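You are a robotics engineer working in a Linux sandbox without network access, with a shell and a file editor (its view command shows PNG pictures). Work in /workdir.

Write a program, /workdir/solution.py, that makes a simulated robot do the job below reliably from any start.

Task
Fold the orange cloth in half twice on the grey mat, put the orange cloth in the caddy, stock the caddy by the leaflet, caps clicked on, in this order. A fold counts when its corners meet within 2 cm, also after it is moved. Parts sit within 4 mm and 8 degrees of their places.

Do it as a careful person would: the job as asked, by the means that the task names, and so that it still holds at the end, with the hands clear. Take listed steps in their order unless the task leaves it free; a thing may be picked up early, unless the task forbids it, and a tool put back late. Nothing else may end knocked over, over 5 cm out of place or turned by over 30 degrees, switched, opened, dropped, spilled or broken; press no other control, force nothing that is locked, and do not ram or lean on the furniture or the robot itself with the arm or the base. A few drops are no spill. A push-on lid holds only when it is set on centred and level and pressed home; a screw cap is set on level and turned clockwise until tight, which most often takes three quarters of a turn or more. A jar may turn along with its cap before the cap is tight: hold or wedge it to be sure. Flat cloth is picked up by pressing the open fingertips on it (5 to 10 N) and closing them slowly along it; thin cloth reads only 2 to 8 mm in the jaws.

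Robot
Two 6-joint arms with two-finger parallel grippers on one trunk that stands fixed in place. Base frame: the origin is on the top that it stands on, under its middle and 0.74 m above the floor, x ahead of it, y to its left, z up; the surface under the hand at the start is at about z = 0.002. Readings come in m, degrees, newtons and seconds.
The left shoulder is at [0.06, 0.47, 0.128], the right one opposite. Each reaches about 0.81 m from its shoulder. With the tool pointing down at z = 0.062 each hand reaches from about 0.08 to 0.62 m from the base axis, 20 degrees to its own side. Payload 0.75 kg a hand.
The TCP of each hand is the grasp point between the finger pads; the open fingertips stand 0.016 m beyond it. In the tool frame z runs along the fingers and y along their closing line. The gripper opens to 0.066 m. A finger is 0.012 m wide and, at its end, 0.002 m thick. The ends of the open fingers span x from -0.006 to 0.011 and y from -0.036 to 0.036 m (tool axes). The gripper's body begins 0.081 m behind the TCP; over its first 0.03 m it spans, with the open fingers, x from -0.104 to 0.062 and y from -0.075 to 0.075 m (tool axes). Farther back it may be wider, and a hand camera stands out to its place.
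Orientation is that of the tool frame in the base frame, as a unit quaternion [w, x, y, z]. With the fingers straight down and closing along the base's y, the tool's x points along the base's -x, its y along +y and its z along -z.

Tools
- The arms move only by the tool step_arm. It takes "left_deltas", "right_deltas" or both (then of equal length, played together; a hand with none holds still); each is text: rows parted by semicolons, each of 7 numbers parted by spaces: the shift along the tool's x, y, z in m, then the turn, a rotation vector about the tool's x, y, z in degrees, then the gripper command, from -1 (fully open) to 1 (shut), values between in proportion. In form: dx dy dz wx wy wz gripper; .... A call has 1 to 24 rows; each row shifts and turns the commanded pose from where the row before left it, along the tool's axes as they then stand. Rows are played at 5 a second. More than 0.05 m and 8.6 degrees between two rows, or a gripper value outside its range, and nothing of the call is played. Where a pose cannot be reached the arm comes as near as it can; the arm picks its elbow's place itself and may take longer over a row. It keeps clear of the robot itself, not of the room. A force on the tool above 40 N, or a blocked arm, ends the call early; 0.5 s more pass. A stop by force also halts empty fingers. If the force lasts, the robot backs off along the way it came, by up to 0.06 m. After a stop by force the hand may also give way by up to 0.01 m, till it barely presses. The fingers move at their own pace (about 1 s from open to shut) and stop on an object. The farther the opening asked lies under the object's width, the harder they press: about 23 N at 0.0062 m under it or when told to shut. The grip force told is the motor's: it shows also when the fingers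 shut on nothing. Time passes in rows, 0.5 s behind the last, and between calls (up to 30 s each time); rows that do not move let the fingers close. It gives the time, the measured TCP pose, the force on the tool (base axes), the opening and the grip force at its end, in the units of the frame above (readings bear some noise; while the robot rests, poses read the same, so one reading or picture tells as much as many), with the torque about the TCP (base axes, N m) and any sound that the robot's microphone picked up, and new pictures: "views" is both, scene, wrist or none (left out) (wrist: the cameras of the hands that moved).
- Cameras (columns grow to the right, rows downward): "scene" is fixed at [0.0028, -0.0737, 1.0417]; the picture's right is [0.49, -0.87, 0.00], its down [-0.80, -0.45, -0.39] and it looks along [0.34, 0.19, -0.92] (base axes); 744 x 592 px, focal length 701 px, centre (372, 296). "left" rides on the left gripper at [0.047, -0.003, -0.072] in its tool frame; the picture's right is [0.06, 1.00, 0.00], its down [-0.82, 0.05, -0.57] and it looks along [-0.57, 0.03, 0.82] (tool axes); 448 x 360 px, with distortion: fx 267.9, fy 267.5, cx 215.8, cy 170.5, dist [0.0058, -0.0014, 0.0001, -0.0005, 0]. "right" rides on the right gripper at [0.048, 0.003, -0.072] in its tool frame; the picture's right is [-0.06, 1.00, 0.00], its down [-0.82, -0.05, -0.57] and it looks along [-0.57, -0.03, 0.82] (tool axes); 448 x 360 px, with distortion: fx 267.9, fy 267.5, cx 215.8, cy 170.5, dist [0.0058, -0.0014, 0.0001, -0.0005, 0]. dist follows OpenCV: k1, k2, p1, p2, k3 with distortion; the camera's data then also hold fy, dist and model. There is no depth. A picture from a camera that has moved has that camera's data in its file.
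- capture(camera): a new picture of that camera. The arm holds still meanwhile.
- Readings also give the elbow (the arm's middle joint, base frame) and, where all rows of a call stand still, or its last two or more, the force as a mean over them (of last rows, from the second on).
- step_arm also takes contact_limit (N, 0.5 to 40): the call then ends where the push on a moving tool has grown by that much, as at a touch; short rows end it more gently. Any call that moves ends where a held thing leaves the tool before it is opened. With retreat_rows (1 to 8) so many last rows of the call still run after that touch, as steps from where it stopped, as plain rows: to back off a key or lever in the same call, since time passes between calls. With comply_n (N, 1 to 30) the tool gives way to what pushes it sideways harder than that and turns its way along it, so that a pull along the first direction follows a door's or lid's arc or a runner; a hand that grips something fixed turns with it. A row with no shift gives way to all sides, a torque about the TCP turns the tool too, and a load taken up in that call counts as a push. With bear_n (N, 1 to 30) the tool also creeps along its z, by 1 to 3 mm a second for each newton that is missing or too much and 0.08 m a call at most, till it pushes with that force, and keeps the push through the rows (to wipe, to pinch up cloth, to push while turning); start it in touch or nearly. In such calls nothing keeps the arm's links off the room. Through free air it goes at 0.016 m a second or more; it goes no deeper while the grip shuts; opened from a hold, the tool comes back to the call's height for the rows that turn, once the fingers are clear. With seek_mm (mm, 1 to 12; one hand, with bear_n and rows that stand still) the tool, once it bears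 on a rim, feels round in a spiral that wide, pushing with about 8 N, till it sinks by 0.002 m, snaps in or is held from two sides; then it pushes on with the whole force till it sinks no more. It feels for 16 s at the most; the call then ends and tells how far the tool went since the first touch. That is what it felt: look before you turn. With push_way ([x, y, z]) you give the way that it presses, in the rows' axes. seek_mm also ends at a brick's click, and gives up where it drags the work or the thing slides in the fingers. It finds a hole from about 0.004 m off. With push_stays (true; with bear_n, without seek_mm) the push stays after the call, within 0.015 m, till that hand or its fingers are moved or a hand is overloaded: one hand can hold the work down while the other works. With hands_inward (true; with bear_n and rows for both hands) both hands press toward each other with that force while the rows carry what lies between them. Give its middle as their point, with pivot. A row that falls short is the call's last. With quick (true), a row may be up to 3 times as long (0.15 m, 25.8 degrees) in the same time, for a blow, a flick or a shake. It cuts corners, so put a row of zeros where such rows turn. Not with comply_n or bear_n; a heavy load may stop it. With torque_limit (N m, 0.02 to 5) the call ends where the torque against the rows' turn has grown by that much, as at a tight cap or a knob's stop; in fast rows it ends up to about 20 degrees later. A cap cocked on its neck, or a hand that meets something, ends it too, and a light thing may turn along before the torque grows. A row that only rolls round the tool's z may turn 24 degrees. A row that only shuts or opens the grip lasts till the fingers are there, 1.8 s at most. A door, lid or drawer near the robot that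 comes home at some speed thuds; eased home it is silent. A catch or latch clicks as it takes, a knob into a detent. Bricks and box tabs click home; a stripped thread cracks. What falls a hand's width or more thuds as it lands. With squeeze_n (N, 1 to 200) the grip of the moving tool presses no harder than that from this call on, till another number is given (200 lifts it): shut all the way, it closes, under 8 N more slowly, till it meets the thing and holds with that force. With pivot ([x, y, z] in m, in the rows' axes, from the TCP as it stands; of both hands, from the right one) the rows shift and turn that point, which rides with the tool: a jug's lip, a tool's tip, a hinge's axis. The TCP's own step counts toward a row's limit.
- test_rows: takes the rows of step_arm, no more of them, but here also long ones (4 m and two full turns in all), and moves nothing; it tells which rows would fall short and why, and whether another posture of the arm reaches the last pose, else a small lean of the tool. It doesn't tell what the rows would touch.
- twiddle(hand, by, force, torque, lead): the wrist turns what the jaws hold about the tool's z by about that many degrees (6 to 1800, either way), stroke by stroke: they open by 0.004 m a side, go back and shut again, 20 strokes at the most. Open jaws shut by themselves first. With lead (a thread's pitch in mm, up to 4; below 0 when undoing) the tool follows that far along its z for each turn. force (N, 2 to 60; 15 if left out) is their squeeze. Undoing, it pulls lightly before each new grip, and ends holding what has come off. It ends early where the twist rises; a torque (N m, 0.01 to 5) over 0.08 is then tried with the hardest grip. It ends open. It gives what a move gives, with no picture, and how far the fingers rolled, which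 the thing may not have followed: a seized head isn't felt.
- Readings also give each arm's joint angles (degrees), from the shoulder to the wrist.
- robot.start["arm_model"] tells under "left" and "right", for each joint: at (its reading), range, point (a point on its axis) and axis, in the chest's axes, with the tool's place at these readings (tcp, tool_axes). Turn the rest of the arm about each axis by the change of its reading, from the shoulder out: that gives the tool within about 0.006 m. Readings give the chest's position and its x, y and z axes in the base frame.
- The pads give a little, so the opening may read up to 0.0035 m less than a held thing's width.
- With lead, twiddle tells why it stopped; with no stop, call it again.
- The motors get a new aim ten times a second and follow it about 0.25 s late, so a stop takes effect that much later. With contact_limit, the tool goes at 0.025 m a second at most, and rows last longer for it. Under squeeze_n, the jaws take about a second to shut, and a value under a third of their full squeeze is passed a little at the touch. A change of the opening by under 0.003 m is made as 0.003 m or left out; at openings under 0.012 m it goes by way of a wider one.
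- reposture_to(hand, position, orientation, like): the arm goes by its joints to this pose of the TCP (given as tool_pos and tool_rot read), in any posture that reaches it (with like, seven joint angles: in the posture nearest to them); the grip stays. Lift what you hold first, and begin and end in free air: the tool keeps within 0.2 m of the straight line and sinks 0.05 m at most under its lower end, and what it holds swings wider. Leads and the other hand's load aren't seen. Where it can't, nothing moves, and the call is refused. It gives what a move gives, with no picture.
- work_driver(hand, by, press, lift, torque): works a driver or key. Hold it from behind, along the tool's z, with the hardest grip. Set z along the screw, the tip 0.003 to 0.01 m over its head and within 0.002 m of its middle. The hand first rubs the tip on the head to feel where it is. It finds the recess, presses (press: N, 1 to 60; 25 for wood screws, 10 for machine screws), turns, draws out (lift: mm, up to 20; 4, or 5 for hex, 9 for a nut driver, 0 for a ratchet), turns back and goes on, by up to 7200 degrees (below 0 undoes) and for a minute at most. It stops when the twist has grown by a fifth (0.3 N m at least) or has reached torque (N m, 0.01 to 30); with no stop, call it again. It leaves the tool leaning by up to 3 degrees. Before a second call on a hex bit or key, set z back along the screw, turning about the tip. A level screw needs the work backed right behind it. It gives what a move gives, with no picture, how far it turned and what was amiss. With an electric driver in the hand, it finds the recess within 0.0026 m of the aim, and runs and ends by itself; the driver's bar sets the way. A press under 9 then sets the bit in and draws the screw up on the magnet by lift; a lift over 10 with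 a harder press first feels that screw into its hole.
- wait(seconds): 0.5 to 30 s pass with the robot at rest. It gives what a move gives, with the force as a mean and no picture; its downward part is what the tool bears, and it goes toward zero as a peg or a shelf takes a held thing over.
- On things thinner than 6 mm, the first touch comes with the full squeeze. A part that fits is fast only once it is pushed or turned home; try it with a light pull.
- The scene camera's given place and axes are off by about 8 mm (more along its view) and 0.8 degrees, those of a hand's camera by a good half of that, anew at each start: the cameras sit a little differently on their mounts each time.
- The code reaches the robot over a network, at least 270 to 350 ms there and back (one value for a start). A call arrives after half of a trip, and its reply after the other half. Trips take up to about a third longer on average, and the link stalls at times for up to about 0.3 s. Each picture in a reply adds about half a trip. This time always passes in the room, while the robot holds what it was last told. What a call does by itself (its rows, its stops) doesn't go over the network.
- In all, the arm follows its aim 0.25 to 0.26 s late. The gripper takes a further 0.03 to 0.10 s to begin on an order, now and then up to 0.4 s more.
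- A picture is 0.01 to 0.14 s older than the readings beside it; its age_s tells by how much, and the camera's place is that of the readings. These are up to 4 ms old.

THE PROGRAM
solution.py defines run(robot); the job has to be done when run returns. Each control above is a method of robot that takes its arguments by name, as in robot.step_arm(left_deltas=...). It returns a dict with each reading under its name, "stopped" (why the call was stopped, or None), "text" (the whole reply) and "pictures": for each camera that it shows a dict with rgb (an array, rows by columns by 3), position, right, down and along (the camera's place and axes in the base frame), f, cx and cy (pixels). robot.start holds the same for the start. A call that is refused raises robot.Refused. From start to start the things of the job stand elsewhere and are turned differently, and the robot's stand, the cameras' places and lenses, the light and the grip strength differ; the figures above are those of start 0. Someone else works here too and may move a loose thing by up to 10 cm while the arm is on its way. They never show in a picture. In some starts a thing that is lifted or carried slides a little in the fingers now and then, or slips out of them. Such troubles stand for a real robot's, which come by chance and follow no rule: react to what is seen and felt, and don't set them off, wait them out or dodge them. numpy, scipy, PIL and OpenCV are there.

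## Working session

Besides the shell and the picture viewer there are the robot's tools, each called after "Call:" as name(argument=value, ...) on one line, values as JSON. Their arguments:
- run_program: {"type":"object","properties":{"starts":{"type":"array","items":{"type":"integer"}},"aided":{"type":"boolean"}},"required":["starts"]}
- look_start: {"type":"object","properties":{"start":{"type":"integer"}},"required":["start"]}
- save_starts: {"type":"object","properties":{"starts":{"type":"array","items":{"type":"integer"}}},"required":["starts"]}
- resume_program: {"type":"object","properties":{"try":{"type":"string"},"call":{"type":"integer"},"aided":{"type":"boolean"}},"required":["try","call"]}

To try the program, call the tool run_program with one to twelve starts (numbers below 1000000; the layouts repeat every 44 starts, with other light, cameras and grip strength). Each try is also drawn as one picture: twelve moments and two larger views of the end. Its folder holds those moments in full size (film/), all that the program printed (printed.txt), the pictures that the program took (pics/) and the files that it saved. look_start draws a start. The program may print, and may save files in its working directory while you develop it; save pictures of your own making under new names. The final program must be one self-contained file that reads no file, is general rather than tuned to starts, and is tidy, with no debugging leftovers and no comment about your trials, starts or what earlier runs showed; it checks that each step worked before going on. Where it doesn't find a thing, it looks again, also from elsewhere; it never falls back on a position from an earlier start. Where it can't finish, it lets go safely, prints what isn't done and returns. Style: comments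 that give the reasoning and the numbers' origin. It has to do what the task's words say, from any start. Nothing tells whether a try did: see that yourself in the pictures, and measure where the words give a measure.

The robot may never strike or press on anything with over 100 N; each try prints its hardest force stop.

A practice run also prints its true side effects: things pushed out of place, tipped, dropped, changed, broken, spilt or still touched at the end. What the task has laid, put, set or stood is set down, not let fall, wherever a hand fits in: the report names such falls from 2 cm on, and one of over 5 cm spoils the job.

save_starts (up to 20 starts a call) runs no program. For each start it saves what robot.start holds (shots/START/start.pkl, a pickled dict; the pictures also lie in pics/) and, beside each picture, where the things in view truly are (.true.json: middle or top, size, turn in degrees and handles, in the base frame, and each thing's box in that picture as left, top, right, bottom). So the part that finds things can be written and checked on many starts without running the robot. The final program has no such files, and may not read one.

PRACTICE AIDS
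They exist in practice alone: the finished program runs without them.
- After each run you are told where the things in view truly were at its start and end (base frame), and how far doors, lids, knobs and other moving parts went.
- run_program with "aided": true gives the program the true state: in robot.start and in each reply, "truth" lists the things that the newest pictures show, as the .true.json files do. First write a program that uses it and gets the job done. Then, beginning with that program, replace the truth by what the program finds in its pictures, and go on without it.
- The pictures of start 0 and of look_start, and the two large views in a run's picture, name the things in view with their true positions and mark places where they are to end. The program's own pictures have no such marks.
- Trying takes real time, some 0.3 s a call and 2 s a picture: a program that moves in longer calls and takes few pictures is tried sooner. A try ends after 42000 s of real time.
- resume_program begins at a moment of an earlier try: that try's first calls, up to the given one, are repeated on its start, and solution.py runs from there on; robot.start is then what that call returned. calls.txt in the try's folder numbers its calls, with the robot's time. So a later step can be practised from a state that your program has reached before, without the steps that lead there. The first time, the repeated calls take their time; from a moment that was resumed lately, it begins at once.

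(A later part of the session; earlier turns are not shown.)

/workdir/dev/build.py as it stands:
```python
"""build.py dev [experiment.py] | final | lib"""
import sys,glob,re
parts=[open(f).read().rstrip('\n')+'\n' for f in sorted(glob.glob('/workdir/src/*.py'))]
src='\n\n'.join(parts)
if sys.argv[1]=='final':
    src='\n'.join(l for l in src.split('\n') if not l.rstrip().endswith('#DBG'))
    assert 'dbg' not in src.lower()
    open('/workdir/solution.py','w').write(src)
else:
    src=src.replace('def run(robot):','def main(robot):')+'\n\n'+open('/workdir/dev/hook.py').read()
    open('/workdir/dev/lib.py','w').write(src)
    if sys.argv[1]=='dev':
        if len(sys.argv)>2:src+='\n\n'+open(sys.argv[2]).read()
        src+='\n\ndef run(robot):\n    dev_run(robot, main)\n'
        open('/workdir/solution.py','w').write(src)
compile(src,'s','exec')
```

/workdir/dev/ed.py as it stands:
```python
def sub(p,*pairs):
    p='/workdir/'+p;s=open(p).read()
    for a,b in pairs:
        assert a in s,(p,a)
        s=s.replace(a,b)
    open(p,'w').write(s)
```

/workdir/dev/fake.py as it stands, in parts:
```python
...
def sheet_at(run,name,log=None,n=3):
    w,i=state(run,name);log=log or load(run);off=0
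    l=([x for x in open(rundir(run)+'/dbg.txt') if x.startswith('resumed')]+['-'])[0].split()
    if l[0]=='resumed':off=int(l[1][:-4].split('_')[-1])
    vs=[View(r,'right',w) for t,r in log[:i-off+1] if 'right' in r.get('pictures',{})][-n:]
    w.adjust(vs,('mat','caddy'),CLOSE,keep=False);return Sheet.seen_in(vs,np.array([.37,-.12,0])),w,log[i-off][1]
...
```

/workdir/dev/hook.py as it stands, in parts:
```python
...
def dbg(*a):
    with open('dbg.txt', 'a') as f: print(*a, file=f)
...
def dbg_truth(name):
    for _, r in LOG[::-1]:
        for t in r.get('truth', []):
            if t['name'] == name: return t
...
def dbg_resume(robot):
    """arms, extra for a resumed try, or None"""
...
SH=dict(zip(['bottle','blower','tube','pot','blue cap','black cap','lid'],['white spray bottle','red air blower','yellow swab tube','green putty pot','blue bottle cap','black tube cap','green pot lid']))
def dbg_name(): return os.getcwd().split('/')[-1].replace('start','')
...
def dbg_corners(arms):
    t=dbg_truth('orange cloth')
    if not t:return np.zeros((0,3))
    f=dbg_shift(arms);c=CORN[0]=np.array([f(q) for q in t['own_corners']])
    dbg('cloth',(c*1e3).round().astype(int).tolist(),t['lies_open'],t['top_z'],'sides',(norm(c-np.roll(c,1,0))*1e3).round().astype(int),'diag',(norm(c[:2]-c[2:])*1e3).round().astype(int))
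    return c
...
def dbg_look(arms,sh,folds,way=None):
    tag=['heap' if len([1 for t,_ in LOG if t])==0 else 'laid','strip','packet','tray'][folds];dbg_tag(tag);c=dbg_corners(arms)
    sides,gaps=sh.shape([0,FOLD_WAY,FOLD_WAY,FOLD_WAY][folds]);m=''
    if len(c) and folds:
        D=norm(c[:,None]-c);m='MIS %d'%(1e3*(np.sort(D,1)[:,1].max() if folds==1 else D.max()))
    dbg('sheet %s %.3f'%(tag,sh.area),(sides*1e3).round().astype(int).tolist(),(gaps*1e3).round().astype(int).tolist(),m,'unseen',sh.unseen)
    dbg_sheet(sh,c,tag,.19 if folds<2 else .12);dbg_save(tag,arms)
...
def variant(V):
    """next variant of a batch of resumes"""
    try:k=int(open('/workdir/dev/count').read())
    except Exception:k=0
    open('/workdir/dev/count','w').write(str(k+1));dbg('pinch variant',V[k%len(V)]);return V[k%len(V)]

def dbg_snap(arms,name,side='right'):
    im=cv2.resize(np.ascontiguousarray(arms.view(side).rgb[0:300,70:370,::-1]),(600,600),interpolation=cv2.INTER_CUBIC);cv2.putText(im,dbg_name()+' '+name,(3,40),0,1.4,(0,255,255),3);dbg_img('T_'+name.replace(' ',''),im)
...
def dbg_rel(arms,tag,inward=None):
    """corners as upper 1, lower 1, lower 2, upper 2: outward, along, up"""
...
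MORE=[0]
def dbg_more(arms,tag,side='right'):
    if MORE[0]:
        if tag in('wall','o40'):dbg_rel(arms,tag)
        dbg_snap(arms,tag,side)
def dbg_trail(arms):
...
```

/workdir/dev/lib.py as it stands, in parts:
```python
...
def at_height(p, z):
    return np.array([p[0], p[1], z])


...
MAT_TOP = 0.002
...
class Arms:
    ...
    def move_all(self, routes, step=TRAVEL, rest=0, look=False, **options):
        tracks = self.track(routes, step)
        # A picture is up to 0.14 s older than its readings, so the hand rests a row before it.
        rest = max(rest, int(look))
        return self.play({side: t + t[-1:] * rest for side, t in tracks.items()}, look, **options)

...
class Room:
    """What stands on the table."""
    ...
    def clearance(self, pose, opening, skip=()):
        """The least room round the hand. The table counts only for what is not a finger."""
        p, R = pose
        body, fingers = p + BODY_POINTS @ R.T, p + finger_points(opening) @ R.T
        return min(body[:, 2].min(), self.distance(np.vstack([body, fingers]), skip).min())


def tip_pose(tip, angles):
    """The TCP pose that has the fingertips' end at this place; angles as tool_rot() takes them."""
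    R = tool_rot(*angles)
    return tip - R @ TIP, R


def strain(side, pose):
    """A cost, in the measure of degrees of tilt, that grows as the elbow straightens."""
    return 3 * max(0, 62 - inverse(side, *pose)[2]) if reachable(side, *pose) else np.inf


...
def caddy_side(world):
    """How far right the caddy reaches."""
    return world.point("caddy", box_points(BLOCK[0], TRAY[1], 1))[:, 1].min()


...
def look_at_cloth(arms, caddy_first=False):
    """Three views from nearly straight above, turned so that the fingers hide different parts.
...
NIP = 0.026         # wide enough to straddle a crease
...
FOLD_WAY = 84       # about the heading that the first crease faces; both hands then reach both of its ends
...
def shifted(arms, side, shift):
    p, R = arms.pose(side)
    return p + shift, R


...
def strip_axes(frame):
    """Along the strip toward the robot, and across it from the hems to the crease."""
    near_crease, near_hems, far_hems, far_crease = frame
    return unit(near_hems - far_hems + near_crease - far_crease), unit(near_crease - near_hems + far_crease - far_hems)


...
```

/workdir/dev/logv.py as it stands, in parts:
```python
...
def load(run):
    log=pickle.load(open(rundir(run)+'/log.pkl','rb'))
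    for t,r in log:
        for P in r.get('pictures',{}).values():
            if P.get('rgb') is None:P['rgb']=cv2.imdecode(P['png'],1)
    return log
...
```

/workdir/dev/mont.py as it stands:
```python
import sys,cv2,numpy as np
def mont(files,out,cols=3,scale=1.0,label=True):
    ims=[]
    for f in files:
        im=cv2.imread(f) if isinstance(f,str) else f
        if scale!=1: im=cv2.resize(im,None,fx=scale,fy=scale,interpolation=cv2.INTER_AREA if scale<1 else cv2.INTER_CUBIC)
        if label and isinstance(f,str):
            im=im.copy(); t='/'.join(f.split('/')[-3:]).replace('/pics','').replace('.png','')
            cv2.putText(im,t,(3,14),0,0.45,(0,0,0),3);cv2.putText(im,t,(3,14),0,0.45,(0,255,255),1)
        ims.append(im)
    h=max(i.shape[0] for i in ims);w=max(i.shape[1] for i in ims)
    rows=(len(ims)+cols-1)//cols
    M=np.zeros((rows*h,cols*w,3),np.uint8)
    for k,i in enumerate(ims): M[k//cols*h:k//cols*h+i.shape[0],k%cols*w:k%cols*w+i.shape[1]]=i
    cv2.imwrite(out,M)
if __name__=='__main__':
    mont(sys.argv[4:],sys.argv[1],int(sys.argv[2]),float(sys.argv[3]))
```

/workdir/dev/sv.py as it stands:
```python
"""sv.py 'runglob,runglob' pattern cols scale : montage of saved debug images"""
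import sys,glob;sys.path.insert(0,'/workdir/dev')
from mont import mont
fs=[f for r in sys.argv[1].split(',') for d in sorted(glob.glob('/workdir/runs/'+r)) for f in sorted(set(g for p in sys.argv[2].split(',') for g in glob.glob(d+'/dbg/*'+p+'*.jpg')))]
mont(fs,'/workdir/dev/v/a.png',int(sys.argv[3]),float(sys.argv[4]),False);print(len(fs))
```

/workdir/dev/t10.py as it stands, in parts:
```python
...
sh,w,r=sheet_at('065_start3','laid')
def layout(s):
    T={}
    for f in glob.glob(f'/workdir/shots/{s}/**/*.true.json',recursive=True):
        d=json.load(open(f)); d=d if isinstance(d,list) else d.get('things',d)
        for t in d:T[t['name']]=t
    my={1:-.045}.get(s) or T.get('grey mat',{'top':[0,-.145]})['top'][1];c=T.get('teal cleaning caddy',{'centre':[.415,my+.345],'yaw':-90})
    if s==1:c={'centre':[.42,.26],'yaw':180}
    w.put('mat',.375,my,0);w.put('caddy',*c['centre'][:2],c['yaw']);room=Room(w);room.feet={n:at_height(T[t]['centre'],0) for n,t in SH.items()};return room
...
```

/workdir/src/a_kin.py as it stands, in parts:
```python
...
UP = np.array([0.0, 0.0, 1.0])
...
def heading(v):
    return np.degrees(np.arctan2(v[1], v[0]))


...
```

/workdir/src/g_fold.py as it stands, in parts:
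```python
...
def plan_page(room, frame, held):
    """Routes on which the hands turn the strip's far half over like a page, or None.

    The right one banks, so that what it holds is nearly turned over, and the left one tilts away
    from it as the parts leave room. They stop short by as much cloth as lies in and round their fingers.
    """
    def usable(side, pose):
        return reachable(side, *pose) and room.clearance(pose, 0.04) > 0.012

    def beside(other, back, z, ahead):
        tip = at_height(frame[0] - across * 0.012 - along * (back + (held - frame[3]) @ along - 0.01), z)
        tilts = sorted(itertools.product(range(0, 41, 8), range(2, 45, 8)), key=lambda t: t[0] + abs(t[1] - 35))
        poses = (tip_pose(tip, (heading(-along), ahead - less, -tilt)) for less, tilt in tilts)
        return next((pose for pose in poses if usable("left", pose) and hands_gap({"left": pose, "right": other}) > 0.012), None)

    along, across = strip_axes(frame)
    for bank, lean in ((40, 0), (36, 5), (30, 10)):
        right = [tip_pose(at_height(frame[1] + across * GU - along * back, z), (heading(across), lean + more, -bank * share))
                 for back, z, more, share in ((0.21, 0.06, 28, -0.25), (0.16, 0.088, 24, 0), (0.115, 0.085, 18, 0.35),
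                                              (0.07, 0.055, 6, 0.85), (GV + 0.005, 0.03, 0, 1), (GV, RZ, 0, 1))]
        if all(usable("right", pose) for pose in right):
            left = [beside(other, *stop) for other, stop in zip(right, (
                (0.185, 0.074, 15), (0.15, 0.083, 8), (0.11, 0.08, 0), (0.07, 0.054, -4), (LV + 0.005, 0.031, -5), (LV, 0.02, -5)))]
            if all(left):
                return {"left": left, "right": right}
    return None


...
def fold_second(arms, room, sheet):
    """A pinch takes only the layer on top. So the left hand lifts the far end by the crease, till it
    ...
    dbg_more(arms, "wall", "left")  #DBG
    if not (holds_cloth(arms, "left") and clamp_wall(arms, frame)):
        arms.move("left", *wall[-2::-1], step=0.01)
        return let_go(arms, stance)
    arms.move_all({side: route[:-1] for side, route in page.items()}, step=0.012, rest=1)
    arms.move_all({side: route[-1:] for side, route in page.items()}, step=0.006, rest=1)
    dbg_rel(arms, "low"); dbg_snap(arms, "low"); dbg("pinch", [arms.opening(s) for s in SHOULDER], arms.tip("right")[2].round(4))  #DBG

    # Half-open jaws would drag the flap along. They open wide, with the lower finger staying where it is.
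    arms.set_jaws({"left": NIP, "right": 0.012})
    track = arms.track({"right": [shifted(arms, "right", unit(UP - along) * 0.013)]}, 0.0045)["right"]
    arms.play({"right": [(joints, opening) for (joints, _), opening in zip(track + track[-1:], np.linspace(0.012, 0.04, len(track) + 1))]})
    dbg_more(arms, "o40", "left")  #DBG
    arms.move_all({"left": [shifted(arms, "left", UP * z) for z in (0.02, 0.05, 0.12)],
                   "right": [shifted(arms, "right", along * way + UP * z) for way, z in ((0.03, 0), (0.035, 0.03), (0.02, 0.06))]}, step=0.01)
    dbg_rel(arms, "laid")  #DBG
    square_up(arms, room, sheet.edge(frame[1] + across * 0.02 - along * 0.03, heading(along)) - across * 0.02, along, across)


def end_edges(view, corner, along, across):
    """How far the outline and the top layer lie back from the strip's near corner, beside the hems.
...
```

```bash
cd /workdir && python dev/build.py lib >/dev/null; cat > dev/t12.py <<'E'
import sys;sys.path.insert(0,'/workdir/dev')
from t10 import *
room=layout(14);sh,w2,r=sheet_at('128_start14','strip');room.world=w2
frame=sh.frame(FOLD_WAY)+UP*MAT_TOP;along,across=strip_axes(frame);print((frame*1e3).round(),heading(across),caddy_side(w2))
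for off in(0,10,20,30):
  for bank in(0,10,15,20,25,30):
    row=[]
    for lean in range(10,46,5):
        pl=frame[3]+along*.014-across*.004,(heading(-along)-off,lean,-bank);s=max(strain('left',tip_pose(pl[0]+UP*h,pl[1])) for h in(0,.05))
        row.append('  -  ' if s==np.inf else '%2d/%2d'%(s,min(99,1e3*room.clearance(tip_pose(*pl),NIP))))
    print(off,'%2d'%bank,*row)
E
python dev/t12.py; grep "^## way" runs/128_start14/dbg.txt; grep -n -B1 -A8 "^def reachable" src/a_kin.py | cut -d- -f2-
```

```text
## way 84 [[218, -53], [494, -83]]

124:def reachable(side, p, R, margin=6):
    """The margin covers the joints' zero errors. A nearly straight elbow or wrist is shunned,
    since there small steps of the tool ask for large turns of the joints."""
    q = inverse(side, p, R)
    inside = np.all(q > JOINT_RANGE[:, 0] + margin) and np.all(q < JOINT_RANGE[:, 1] - margin)
    return bool(inside and q[2] > 28 + margin and q[4] > 15 and abs(q[3]) < 100)


def jacobian(side, q):Traceback (most recent call last):
  File "/workdir/dev/t12.py", line 3, in <module>
    room=layout(14);sh,w2,r=sheet_at('128_start14','strip');room.world=w2
                            ~~~~~~~~^^^^^^^^^^^^^^^^^^^^^^^
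  File "/workdir/dev/fake.py", line 27, in sheet_at
    vs=[View(r,'right',w) for t,r in log[:i-off+1] if 'right' in r.get('pictures',{})][-n:]
        ~~~~^^^^^^^^^^^^^
  File "/workdir/dev/lib.py", line 269, in __init__
    self.opening = reply[side + "_opening"]
                   ~~~~~^^^^^^^^^^^^^^^^^^^
KeyError: 'right_opening'
```

```bash
cd /workdir && sed -i "s/if 'right' in r.get('pictures',{})\]/if 'right' in r.get('pictures',{}) and 'right_opening' in r]/" dev/fake.py && python dev/t12.py
```

```text
[[ 216.  -59.    2.]
 [ 203. -200.    2.]
 [ 488. -225.    2.]
 [ 496.  -79.    2.]] 85.86509656286543 -0.010592706418756842
0  0   -     -     -     -     -     -     -     -  
0 10   -     -     -     -     -     -   83/ 6 64/ 4
0 15   -     -     -     -     -   72/ 5 54/ 0 41/ 0
0 20   -     -     -     -   63/ 0 45/ 0 33/ 0 23/ 0
0 25   -     -   80/ 0 55/ 0 38/-1 25/-1 15/-1  7/-1
0 30   -   76/-1 51/-1 32/-1 18/-1  7/-1  0/-1  0/-1
10  0   -     -     -     -     -     -     -   69/ 8
10 10   -     -     -     -     -   73/ 4 49/ 1 31/-1
10 15   -     -     -     -   76/ 2 50/ 0 31/ 0 16/-1
10 20   -     -     -   81/ 0 52/-1 31/-1 15/-1  3/-1
10 25   -     -     -   55/-1 33/-1 15/-1  2/-1  0/-1
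10 30   -     -   62/-1 36/ 0 17/-1  2/-1  0/-1  0/-1
20  0   -     -     -     -     -     -   60/ 7 35/ 2
20 10   -     -     -     -     -   54/ 1 30/ 0 11/ 0
20 15   -     -     -     -   67/ 0 39/ 0 18/-1  1/ 0
20 20   -     -     -     -   50/-1 26/-1  7/-1  0/-1
20 25   -     -     -   65/ 0 36/ 0 14/ 0  0/-1   -  
20 30   -     -     -   49/-1 24/-1  4/-1  0/-1   -  
30  0   -     -     -     -     -   70/ 9 38/ 4 15/ 0
30 10   -     -     -     -   83/ 3 46/ 0 21/ 0  1/-1
30 15   -     -     -     -   69/ 0 37/ 0 13/ 0  0/-1
30 20   -     -     -     -   58/ 0 29/-1  7/-1  0/-1
30 25   -     -     -     -   48/-1 21/-1  0/-1   -  
30 30   -     -     -   74/-1 40/-1 15/-1  0/-1   -  
```

```bash
cd /workdir && python - <<'E'
import sys;sys.path.insert(0,'dev')
from ed import sub
sub('src/g_fold.py',('''(0.185, 0.074, 15), (0.15, 0.083, 8), (0.11, 0.08, 0), (0.07, 0.054, -4), (LV + 0.005, 0.031, -5), (LV, 0.02, -5)))]''',
'''(0.185, 0.074, LA[0]), (0.15, 0.083, LA[1]), (0.11, 0.08, LA[2]), (0.07, 0.054, LA[3]), (LV + 0.005, 0.031, LA[4]), (LV, 0.02, LA[4])))]'''),('WA=85','WA=85;LA=(15,8,0,-4,-5)'))
E
cat > dev/x38.py <<'E'
def main(robot):
    globals().update(variant(VARS))
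    arms,e=dbg_resume(robot);room=Room(arms.world);S=pickle.load(open(sorted(__import__('glob').glob('/workdir/runs/128_start%s/state_packet*'%dbg_name().split('_')[1]))[0],'rb'))
    sh=look_at_cloth(arms);dbg_corners(arms);room.feet={n:at_height(dbg_truth(t)['centre'],0) for n,t in SH.items() if dbg_truth(t)}
    try:fold_second(arms,room,sh)
    except Trouble as e:dbg('Trouble',e)
    sh=look_at_cloth(arms);dbg_look(arms,sh,2)
VARS=[dict(WA=88,LA=(30,25,22,20,20)),dict(WA=88,LA=(30,25,22,20,20)),dict(WA=88,LA=(40,38,36,35,35))]
E
python dev/build.py dev dev/x38.py; echo 0 > dev/count
```

```text
(no output)
```

Call:
resume_program(try="128_start14", call=93, aided=true)

```text
start 14: the program ran to its end; ended at 434 s after 65 calls; force stops 0; side effects: none; picture: runs/133_start14/film.png
truly, at the start (base frame, m): orange cloth middle [0.43, -0.206, 0.019], its own corners [[0.321, -0.177, 0.003], [0.379, -0.245, 0.003], [0.508, -0.305, 0.003], [0.496, -0.087, 0.004]], 39% lying open; grey mat top [0.375, -0.145, 0.002], turned -90.0 degrees; caddy top [0.391, 0.095, 0.006], turned 175.0 degrees; white spray bottle middle [0.225, 0.374, 0.048], turned 158.0 degrees; red air blower middle [0.207, 0.256, 0.059], turned -168.0 degrees; yellow swab tube middle [0.145, 0.233, 0.039], turned -52.0 degrees; green putty pot middle [0.122, 0.07, 0.022], turned -161.0 degrees; blue bottle cap middle [0.506, 0.376, 0.015], turned -136.0 degrees; black tube cap middle [0.437, 0.395, 0.009], turned -132.0 degrees; green pot lid middle [0.277, 0.302, 0.008], turned -104.0 degrees; teal cleaning caddy middle [0.394, 0.126, 0.018], turned 175.0 degrees; leaflet middle [0.644, 0.285, 0.133], turned -90.0 degrees
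truly, at the end (base frame, m): orange cloth middle [0.272, -0.133, 0.007], its own corners [[0.205, -0.195, 0.006], [0.208, -0.195, 0.012], [0.204, -0.196, 0.015], [0.207, -0.193, 0.003]], 26% lying open; grey mat top [0.375, -0.145, 0.002], turned -90.0 degrees; caddy top [0.391, 0.095, 0.006], turned 175.0 degrees; white spray bottle middle [0.225, 0.374, 0.048], turned 158.0 degrees; red air blower middle [0.207, 0.256, 0.059], turned -168.0 degrees; yellow swab tube middle [0.145, 0.233, 0.039], turned -52.0 degrees; green putty pot middle [0.122, 0.07, 0.022], turned -161.0 degrees; blue bottle cap middle [0.506, 0.376, 0.015], turned -136.0 degrees; black tube cap middle [0.437, 0.395, 0.009], turned -132.0 degrees; green pot lid middle [0.277, 0.302, 0.008], turned -104.0 degrees; teal cleaning caddy middle [0.394, 0.126, 0.018], turned 175.0 degrees; red data lead middle [0.233, -0.453, 0.002]; leaflet middle [0.644, 0.285, 0.133], turned -90.0 degrees; blue data lead middle [0.427, -0.453, 0.002]; yellow data plug middle [0.306, -0.545, 0.004], turned 90.0 degrees
```

Call:
resume_program(try="128_start6", call=106, aided=true)

```text
start 6: the program ran to its end; ended at 469 s after 56 calls; force stops 0; side effects: none; picture: runs/134_start6/film.png
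truly, at the start (base frame, m): orange cloth middle [0.42, -0.181, 0.022], its own corners [[0.317, -0.161, 0.005], [0.371, -0.217, 0.003], [0.516, -0.263, 0.003], [0.473, -0.078, 0.012]], 29% lying open; grey mat top [0.375, -0.145, 0.002], turned -90.0 degrees; caddy top [0.446, 0.2, 0.004], turned -90.0 degrees; white spray bottle middle [0.336, 0.458, 0.048], turned -20.0 degrees; red air blower middle [0.099, 0.003, 0.059], turned 16.0 degrees; yellow swab tube middle [0.244, 0.17, 0.039], turned -6.0 degrees; green putty pot middle [0.26, 0.397, 0.022], turned -80.0 degrees; blue bottle cap middle [0.395, 0.348, 0.015], turned -147.0 degrees; black tube cap middle [0.32, 0.375, 0.009], turned 156.0 degrees; green pot lid middle [0.157, 0.254, 0.008], turned 107.0 degrees; teal cleaning caddy middle [0.415, 0.2, 0.017], turned -90.0 degrees; leaflet middle [0.644, 0.285, 0.133], turned -90.0 degrees
truly, at the end (base frame, m): orange cloth middle [0.274, -0.032, 0.008], its own corners [[0.206, -0.089, 0.003], [0.261, -0.093, 0.017], [0.251, -0.095, 0.024], [0.208, -0.092, 0.009]], 24% lying open; grey mat top [0.375, -0.145, 0.002], turned -90.0 degrees; caddy top [0.446, 0.2, 0.004], turned -90.0 degrees; white spray bottle middle [0.336, 0.458, 0.048], turned -20.0 degrees; red air blower middle [0.099, 0.003, 0.059], turned 16.0 degrees; yellow swab tube middle [0.244, 0.17, 0.039], turned -6.0 degrees; green putty pot middle [0.26, 0.397, 0.022], turned -80.0 degrees; blue bottle cap middle [0.395, 0.348, 0.015], turned -147.0 degrees; black tube cap middle [0.32, 0.375, 0.009], turned 156.0 degrees; green pot lid middle [0.157, 0.254, 0.008], turned 107.0 degrees; teal cleaning caddy middle [0.415, 0.2, 0.017], turned -90.0 degrees; leaflet middle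 [0.644, 0.285, 0.133], turned -90.0 degrees; red data lead middle [0.233, -0.453, 0.002]; blue data lead middle [0.427, -0.453, 0.002]
```

```bash
cd /workdir && grep -h "^rel\|^pinch\|^sheet\|^theta\|Error\|Trouble" runs/133*/dbg.txt runs/134*/dbg.txt | cut -c1-150; python dev/sv.py '133*,134*' T_down,T_low,T_edges,S_packet 7 .35
```

```text
pinch variant {'WA': 88, 'LA': (30, 25, 22, 20, 20)}
rel start [[4, 131, 3], [-1, 138, 4], [1, -138, 3], [4, -142, 12]]
theta [-14, 45, 0] 27/-31 22/-32 19/-33 8/-41 17/-33 9/-26 R 39/-2
rel down [[5, 119, 24], [8, 127, 22], [1, -138, 3], [3, -140, 12]]
pinch 0.0019 0.0024
rel shut [[10, 121, 24], [11, 125, 21], [1, -138, 3], [3, -140, 12]]
rel low [[1, -119, 27], [3, -118, 29], [1, -138, 3], [4, -139, 12]]
pinch [0.0019, 0.0024] 0.0176
rel laid [[3, -134, 16], [4, -134, 17], [1, -138, 3], [3, -140, 12]]
rel patted [[4, -135, 11], [6, -134, 13], [2, -139, 3], [3, -140, 6]]
pinch edges 4.0 11.5
rel stroked [[4, -139, 12], [6, -140, 14], [2, -140, 3], [4, -142, 6]]
pinch edges 3.2 6.0
rel stroked [[4, -139, 12], [5, -142, 15], [2, -140, 3], [4, -142, 6]]
pinch edges 2.9 5.0
sheet packet 0.271 [143, 138, 148, 147] [1, 2, 6, 4] MIS 12 unseen 0
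pinch variant {'WA': 88, 'LA': (30, 25, 22, 20, 20)}
rel start [[7, 141, 10], [-2, 138, 3], [2, -138, 8], [4, -135, 16]]
theta [-3, 20, -10] 27/-31 22/-32 19/-32 9/-34 2/-26 2/-26 R 36/3
rel down [[9, 133, 22], [-4, 135, 16], [0, -137, 8], [1, -134, 16]]
pinch 0.0023 0.0023
rel shut [[13, 124, 24], [6, 120, 22], [0, -137, 8], [1, -134, 16]]
rel low [[4, -113, 25], [0, -109, 24], [0, -137, 8], [1, -133, 15]]
pinch [0.0023, 0.0023] 0.0175
rel laid [[0, -93, 34], [-3, -76, 19], [0, -138, 5], [1, -135, 13]]
rel patted [[1, -92, 33], [-2, -76, 19], [1, -139, 4], [2, -136, 9]]
pinch edges 3.4 25.0
rel stroked [[3, -94, 24], [0, -84, 17], [0, -139, 3], [3, -137, 9]]
pinch edges 2.3 2.3
sheet packet 0.241 [144, 129, 144, 127] [2, 6, 5, 3] MIS 56 unseen 0
11
```

View /workdir/dev/v/a.png

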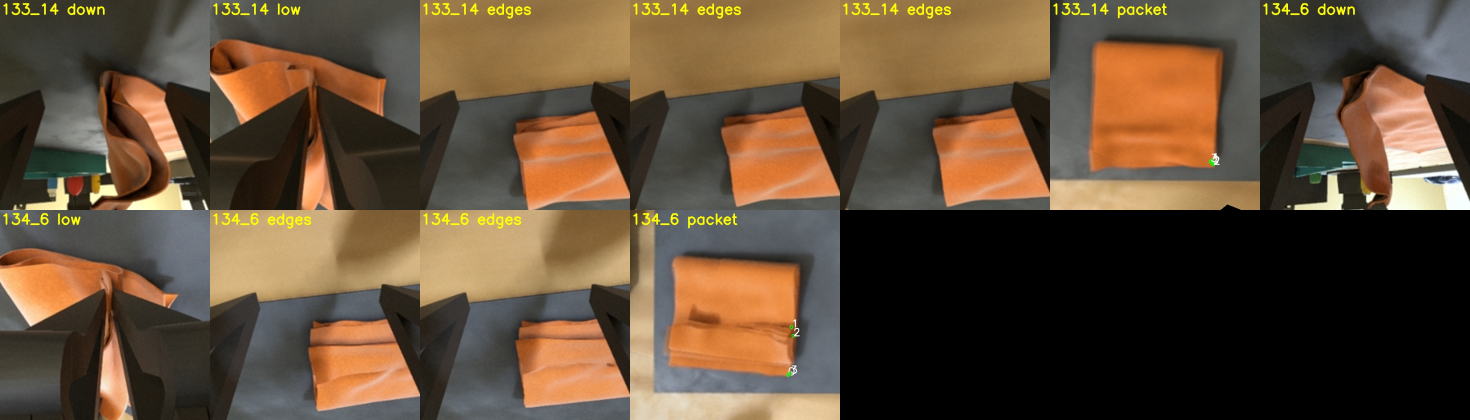

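```bash
cd /workdir && python - <<'E'
import sys;sys.path.insert(0,'dev')
from ed import sub
sub('src/g_fold.py',('''    dbg_more(arms, "o40", "left")  #DBG
    arms.move_all({"left": [shifted(arms, "left", UP * z) for z in (0.02, 0.05, 0.12)],
                   "right": [shifted(arms, "right", along * way + UP * z) for way, z in ((0.03, 0), (0.035, 0.03), (0.02, 0.06))]}, step=0.01)
''','''    dbg_more(arms, "o40", "left")  #DBG
    routes = {"left": [shifted(arms, "left", along * way + across * out + UP * z) for way, out, z in LR],
              "right": [shifted(arms, "right", along * way + UP * z) for way, z in ((0.03, 0), (0.035, 0.03), (0.02, 0.06))]}
    if MORE[0]:  #DBG
        for k in range(2): arms.move_all({s: r[k:k + 1] for s, r in routes.items()}, step=0.01); dbg_more(arms, "up", "left")  #DBG
        routes = {s: r[2:] for s, r in routes.items()}  #DBG
    arms.move_all(routes, step=0.01)
'''),('WA=85','WA=88;LR=((0,0,.02),(0,0,.05),(0,0,.12))'),
('''    # Half-open jaws would''','''    dbg_more(arms, "low", "left")  #DBG
    # Half-open jaws would'''))
sub('dev/hook.py',("if tag in('wall','o40'):dbg_rel(arms,tag)\n        dbg_snap(arms,tag,side)","if tag in('wall','o40','up'):dbg_rel(arms,tag)\n        dbg_snap(arms,'m'+tag,side)\n        if tag in('low','o40','up'):dbg_snap(arms,'m'+tag+'r','right')"))
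E
sed -i 's/^    globals().update(variant(VARS))/    globals().update(variant(VARS));MORE[0]=1/; s/^VARS=.*/VARS=[dict(LA=(30,25,22,20,20)),dict(LA=(15,8,0,-4,-5))]/' dev/x38.py; python dev/build.py dev dev/x38.py; echo 0 > dev/count
```

```text
(no output)
```

Call:
resume_program(try="128_start6", call=106, aided=true)

```text
start 6: the program ran to its end; ended at 478 s after 72 calls; force stops 0; side effects: none; picture: runs/135_start6/film.png
truly, at the start (base frame, m): orange cloth middle [0.42, -0.181, 0.022], its own corners [[0.317, -0.161, 0.005], [0.371, -0.217, 0.003], [0.516, -0.263, 0.003], [0.473, -0.078, 0.012]], 29% lying open; grey mat top [0.375, -0.145, 0.002], turned -90.0 degrees; caddy top [0.446, 0.2, 0.004], turned -90.0 degrees; white spray bottle middle [0.336, 0.458, 0.048], turned -20.0 degrees; red air blower middle [0.099, 0.003, 0.059], turned 16.0 degrees; yellow swab tube middle [0.244, 0.17, 0.039], turned -6.0 degrees; green putty pot middle [0.26, 0.397, 0.022], turned -80.0 degrees; blue bottle cap middle [0.395, 0.348, 0.015], turned -147.0 degrees; black tube cap middle [0.32, 0.375, 0.009], turned 156.0 degrees; green pot lid middle [0.157, 0.254, 0.008], turned 107.0 degrees; teal cleaning caddy middle [0.415, 0.2, 0.017], turned -90.0 degrees; leaflet middle [0.644, 0.285, 0.133], turned -90.0 degrees
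truly, at the end (base frame, m): orange cloth middle [0.276, -0.029, 0.008], its own corners [[0.207, -0.09, 0.004], [0.338, -0.031, 0.018], [0.253, -0.095, 0.013], [0.208, -0.089, 0.01]], 24% lying open; grey mat top [0.375, -0.145, 0.002], turned -90.0 degrees; caddy top [0.446, 0.2, 0.004], turned -90.0 degrees; white spray bottle middle [0.336, 0.458, 0.048], turned -20.0 degrees; red air blower middle [0.099, 0.003, 0.059], turned 16.0 degrees; yellow swab tube middle [0.244, 0.17, 0.039], turned -6.0 degrees; green putty pot middle [0.26, 0.397, 0.022], turned -80.0 degrees; blue bottle cap middle [0.395, 0.348, 0.015], turned -147.0 degrees; black tube cap middle [0.32, 0.375, 0.009], turned 156.0 degrees; green pot lid middle [0.157, 0.254, 0.008], turned 107.0 degrees; teal cleaning caddy middle [0.415, 0.2, 0.017], turned -90.0 degrees; leaflet middle [0.644, 0.285, 0.133], turned -90.0 degrees; red data lead middle [0.233, -0.453, 0.002]; blue data lead middle [0.427, -0.453, 0.002]
```

Call:
resume_program(try="128_start6", call=106, aided=true)

```text
start 6: the program ran to its end; ended at 495 s after 83 calls; force stops 0; side effects: none; picture: runs/136_start6/film.png
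truly, at the start (base frame, m): orange cloth middle [0.42, -0.181, 0.022], its own corners [[0.317, -0.161, 0.005], [0.371, -0.217, 0.003], [0.516, -0.263, 0.003], [0.473, -0.078, 0.012]], 29% lying open; grey mat top [0.375, -0.145, 0.002], turned -90.0 degrees; caddy top [0.446, 0.2, 0.004], turned -90.0 degrees; white spray bottle middle [0.336, 0.458, 0.048], turned -20.0 degrees; red air blower middle [0.099, 0.003, 0.059], turned 16.0 degrees; yellow swab tube middle [0.244, 0.17, 0.039], turned -6.0 degrees; green putty pot middle [0.26, 0.397, 0.022], turned -80.0 degrees; blue bottle cap middle [0.395, 0.348, 0.015], turned -147.0 degrees; black tube cap middle [0.32, 0.375, 0.009], turned 156.0 degrees; green pot lid middle [0.157, 0.254, 0.008], turned 107.0 degrees; teal cleaning caddy middle [0.415, 0.2, 0.017], turned -90.0 degrees; leaflet middle [0.644, 0.285, 0.133], turned -90.0 degrees
truly, at the end (base frame, m): orange cloth middle [0.275, -0.032, 0.006], its own corners [[0.206, -0.09, 0.003], [0.21, -0.09, 0.017], [0.199, -0.086, 0.013], [0.199, -0.089, 0.009]], 26% lying open; grey mat top [0.375, -0.145, 0.002], turned -90.0 degrees; caddy top [0.446, 0.2, 0.004], turned -90.0 degrees; white spray bottle middle [0.336, 0.458, 0.048], turned -20.0 degrees; red air blower middle [0.099, 0.003, 0.059], turned 16.0 degrees; yellow swab tube middle [0.244, 0.17, 0.039], turned -6.0 degrees; green putty pot middle [0.26, 0.397, 0.022], turned -80.0 degrees; blue bottle cap middle [0.395, 0.348, 0.015], turned -147.0 degrees; black tube cap middle [0.32, 0.375, 0.009], turned 156.0 degrees; green pot lid middle [0.157, 0.254, 0.008], turned 107.0 degrees; teal cleaning caddy middle [0.415, 0.2, 0.017], turned -90.0 degrees; leaflet middle [0.644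, 0.285, 0.133], turned -90.0 degrees; red data lead middle [0.233, -0.453, 0.002]; blue data lead middle [0.427, -0.453, 0.002]
```

```bash
cd /workdir && grep -h "^rel \(low\|o40\|up\|laid\)\|^sheet\|^theta\|Error\|Trouble" runs/135*/dbg.txt runs/136*/dbg.txt | cut -c1-150; python dev/sv.py '135*,136*' T_mwall,T_mlow,T_mo40,T_mup,S_packet 5 .42
```

```text
theta [-3, 20, -10] 27/-31 22/-32 19/-32 9/-34 2/-26 2/-26 R 36/2
rel low [[9, -113, 25], [-67, -3, 19], [0, -137, 8], [0, -134, 16]]
rel o40 [[4, -108, 37], [-67, -4, 22], [0, -137, 7], [1, -135, 15]]
rel up [[0, -87, 31], [-67, -4, 22], [1, -137, 7], [0, -135, 15]]
rel up [[0, -87, 31], [-67, -4, 22], [1, -137, 7], [0, -135, 15]]
rel laid [[0, -87, 31], [-67, -4, 22], [1, -137, 7], [0, -135, 15]]
sheet packet 0.242 [142, 131, 143, 126] [0, 7, 4, 3] MIS 144 unseen 0
theta [-3, 20, -10] 12/-33 5/-34 -2/-33 -6/-33 -6/-25 -6/-25 R 36/2
rel low [[8, -115, 25], [3, -110, 23], [0, -137, 8], [3, -133, 15]]
rel o40 [[1, -121, 29], [2, -116, 22], [1, -138, 5], [3, -135, 13]]
rel up [[1, -132, 15], [2, -120, 16], [1, -138, 4], [3, -135, 11]]
rel up [[1, -132, 15], [2, -120, 16], [1, -138, 4], [3, -135, 11]]
rel laid [[1, -132, 15], [2, -120, 16], [1, -138, 4], [3, -135, 11]]
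sheet packet 0.274 [142, 152, 144, 140] [2, 4, 9, 2] MIS 14 unseen 0
20
```

View /workdir/dev/v/a.png

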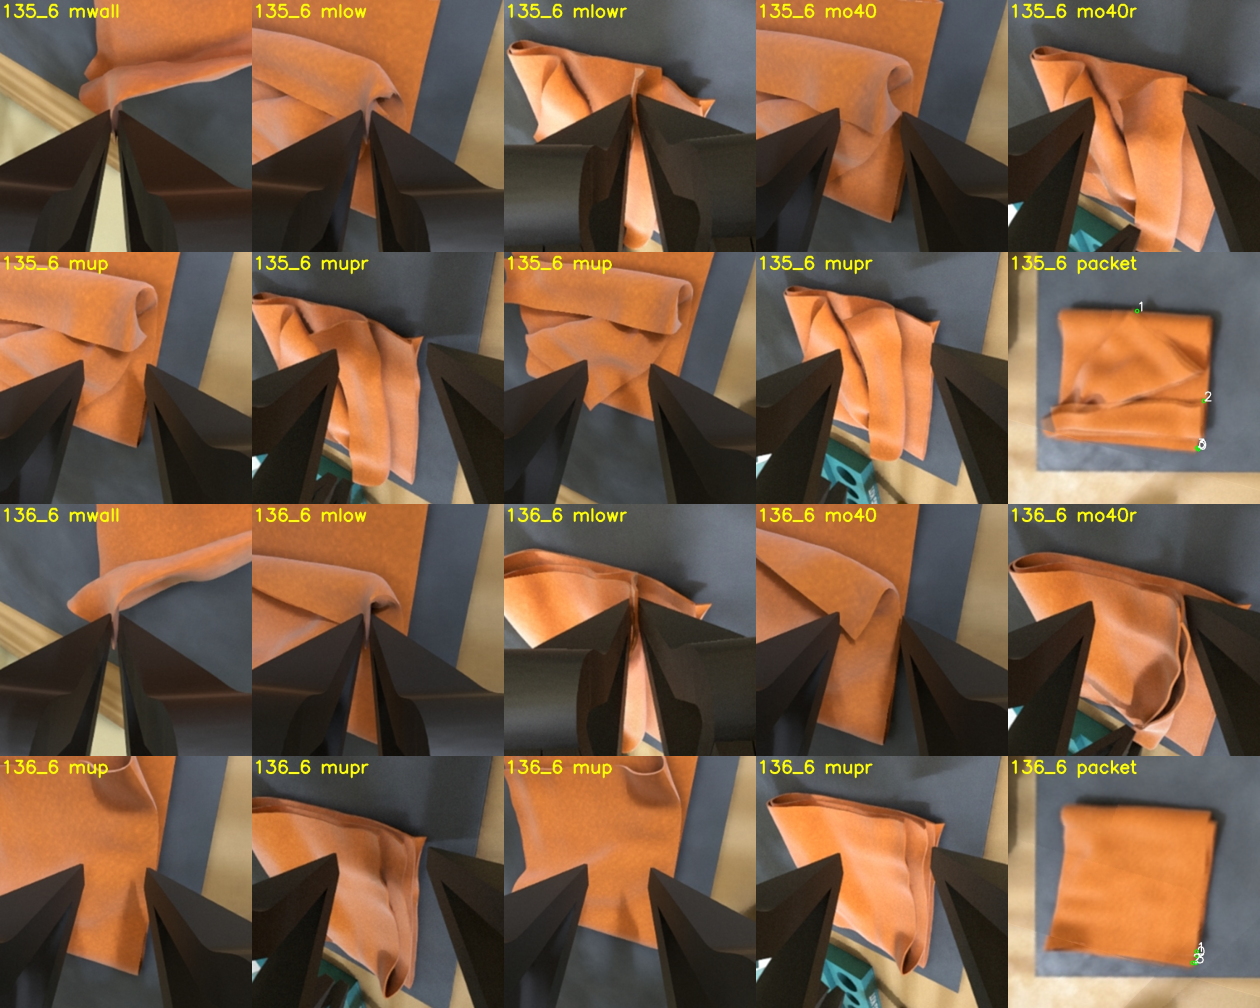

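```bash
cd /workdir && grep -h "^rel \(wall\|down\|shut\)\|^pinch 0" runs/135*/dbg.txt runs/136*/dbg.txt | cut -c1-150; python dev/sv.py '132*,134*,135*,136*,131*,133*' T_down 6 .42
```

```text
rel wall [[10, 135, 21], [-3, 138, 8], [0, -137, 8], [3, -133, 16]]
rel down [[10, 134, 21], [-3, 138, 8], [0, -137, 8], [3, -133, 16]]
pinch 0.0023 0.002
rel shut [[14, 127, 19], [1, 136, 8], [0, -137, 8], [3, -133, 16]]
rel wall [[14, 130, 21], [-2, 136, 14], [1, -137, 8], [3, -134, 16]]
rel down [[16, 129, 21], [-1, 135, 16], [1, -137, 8], [3, -134, 16]]
pinch 0.0023 0.0023
rel shut [[17, 129, 21], [9, 124, 19], [1, -137, 8], [3, -134, 16]]
6
```

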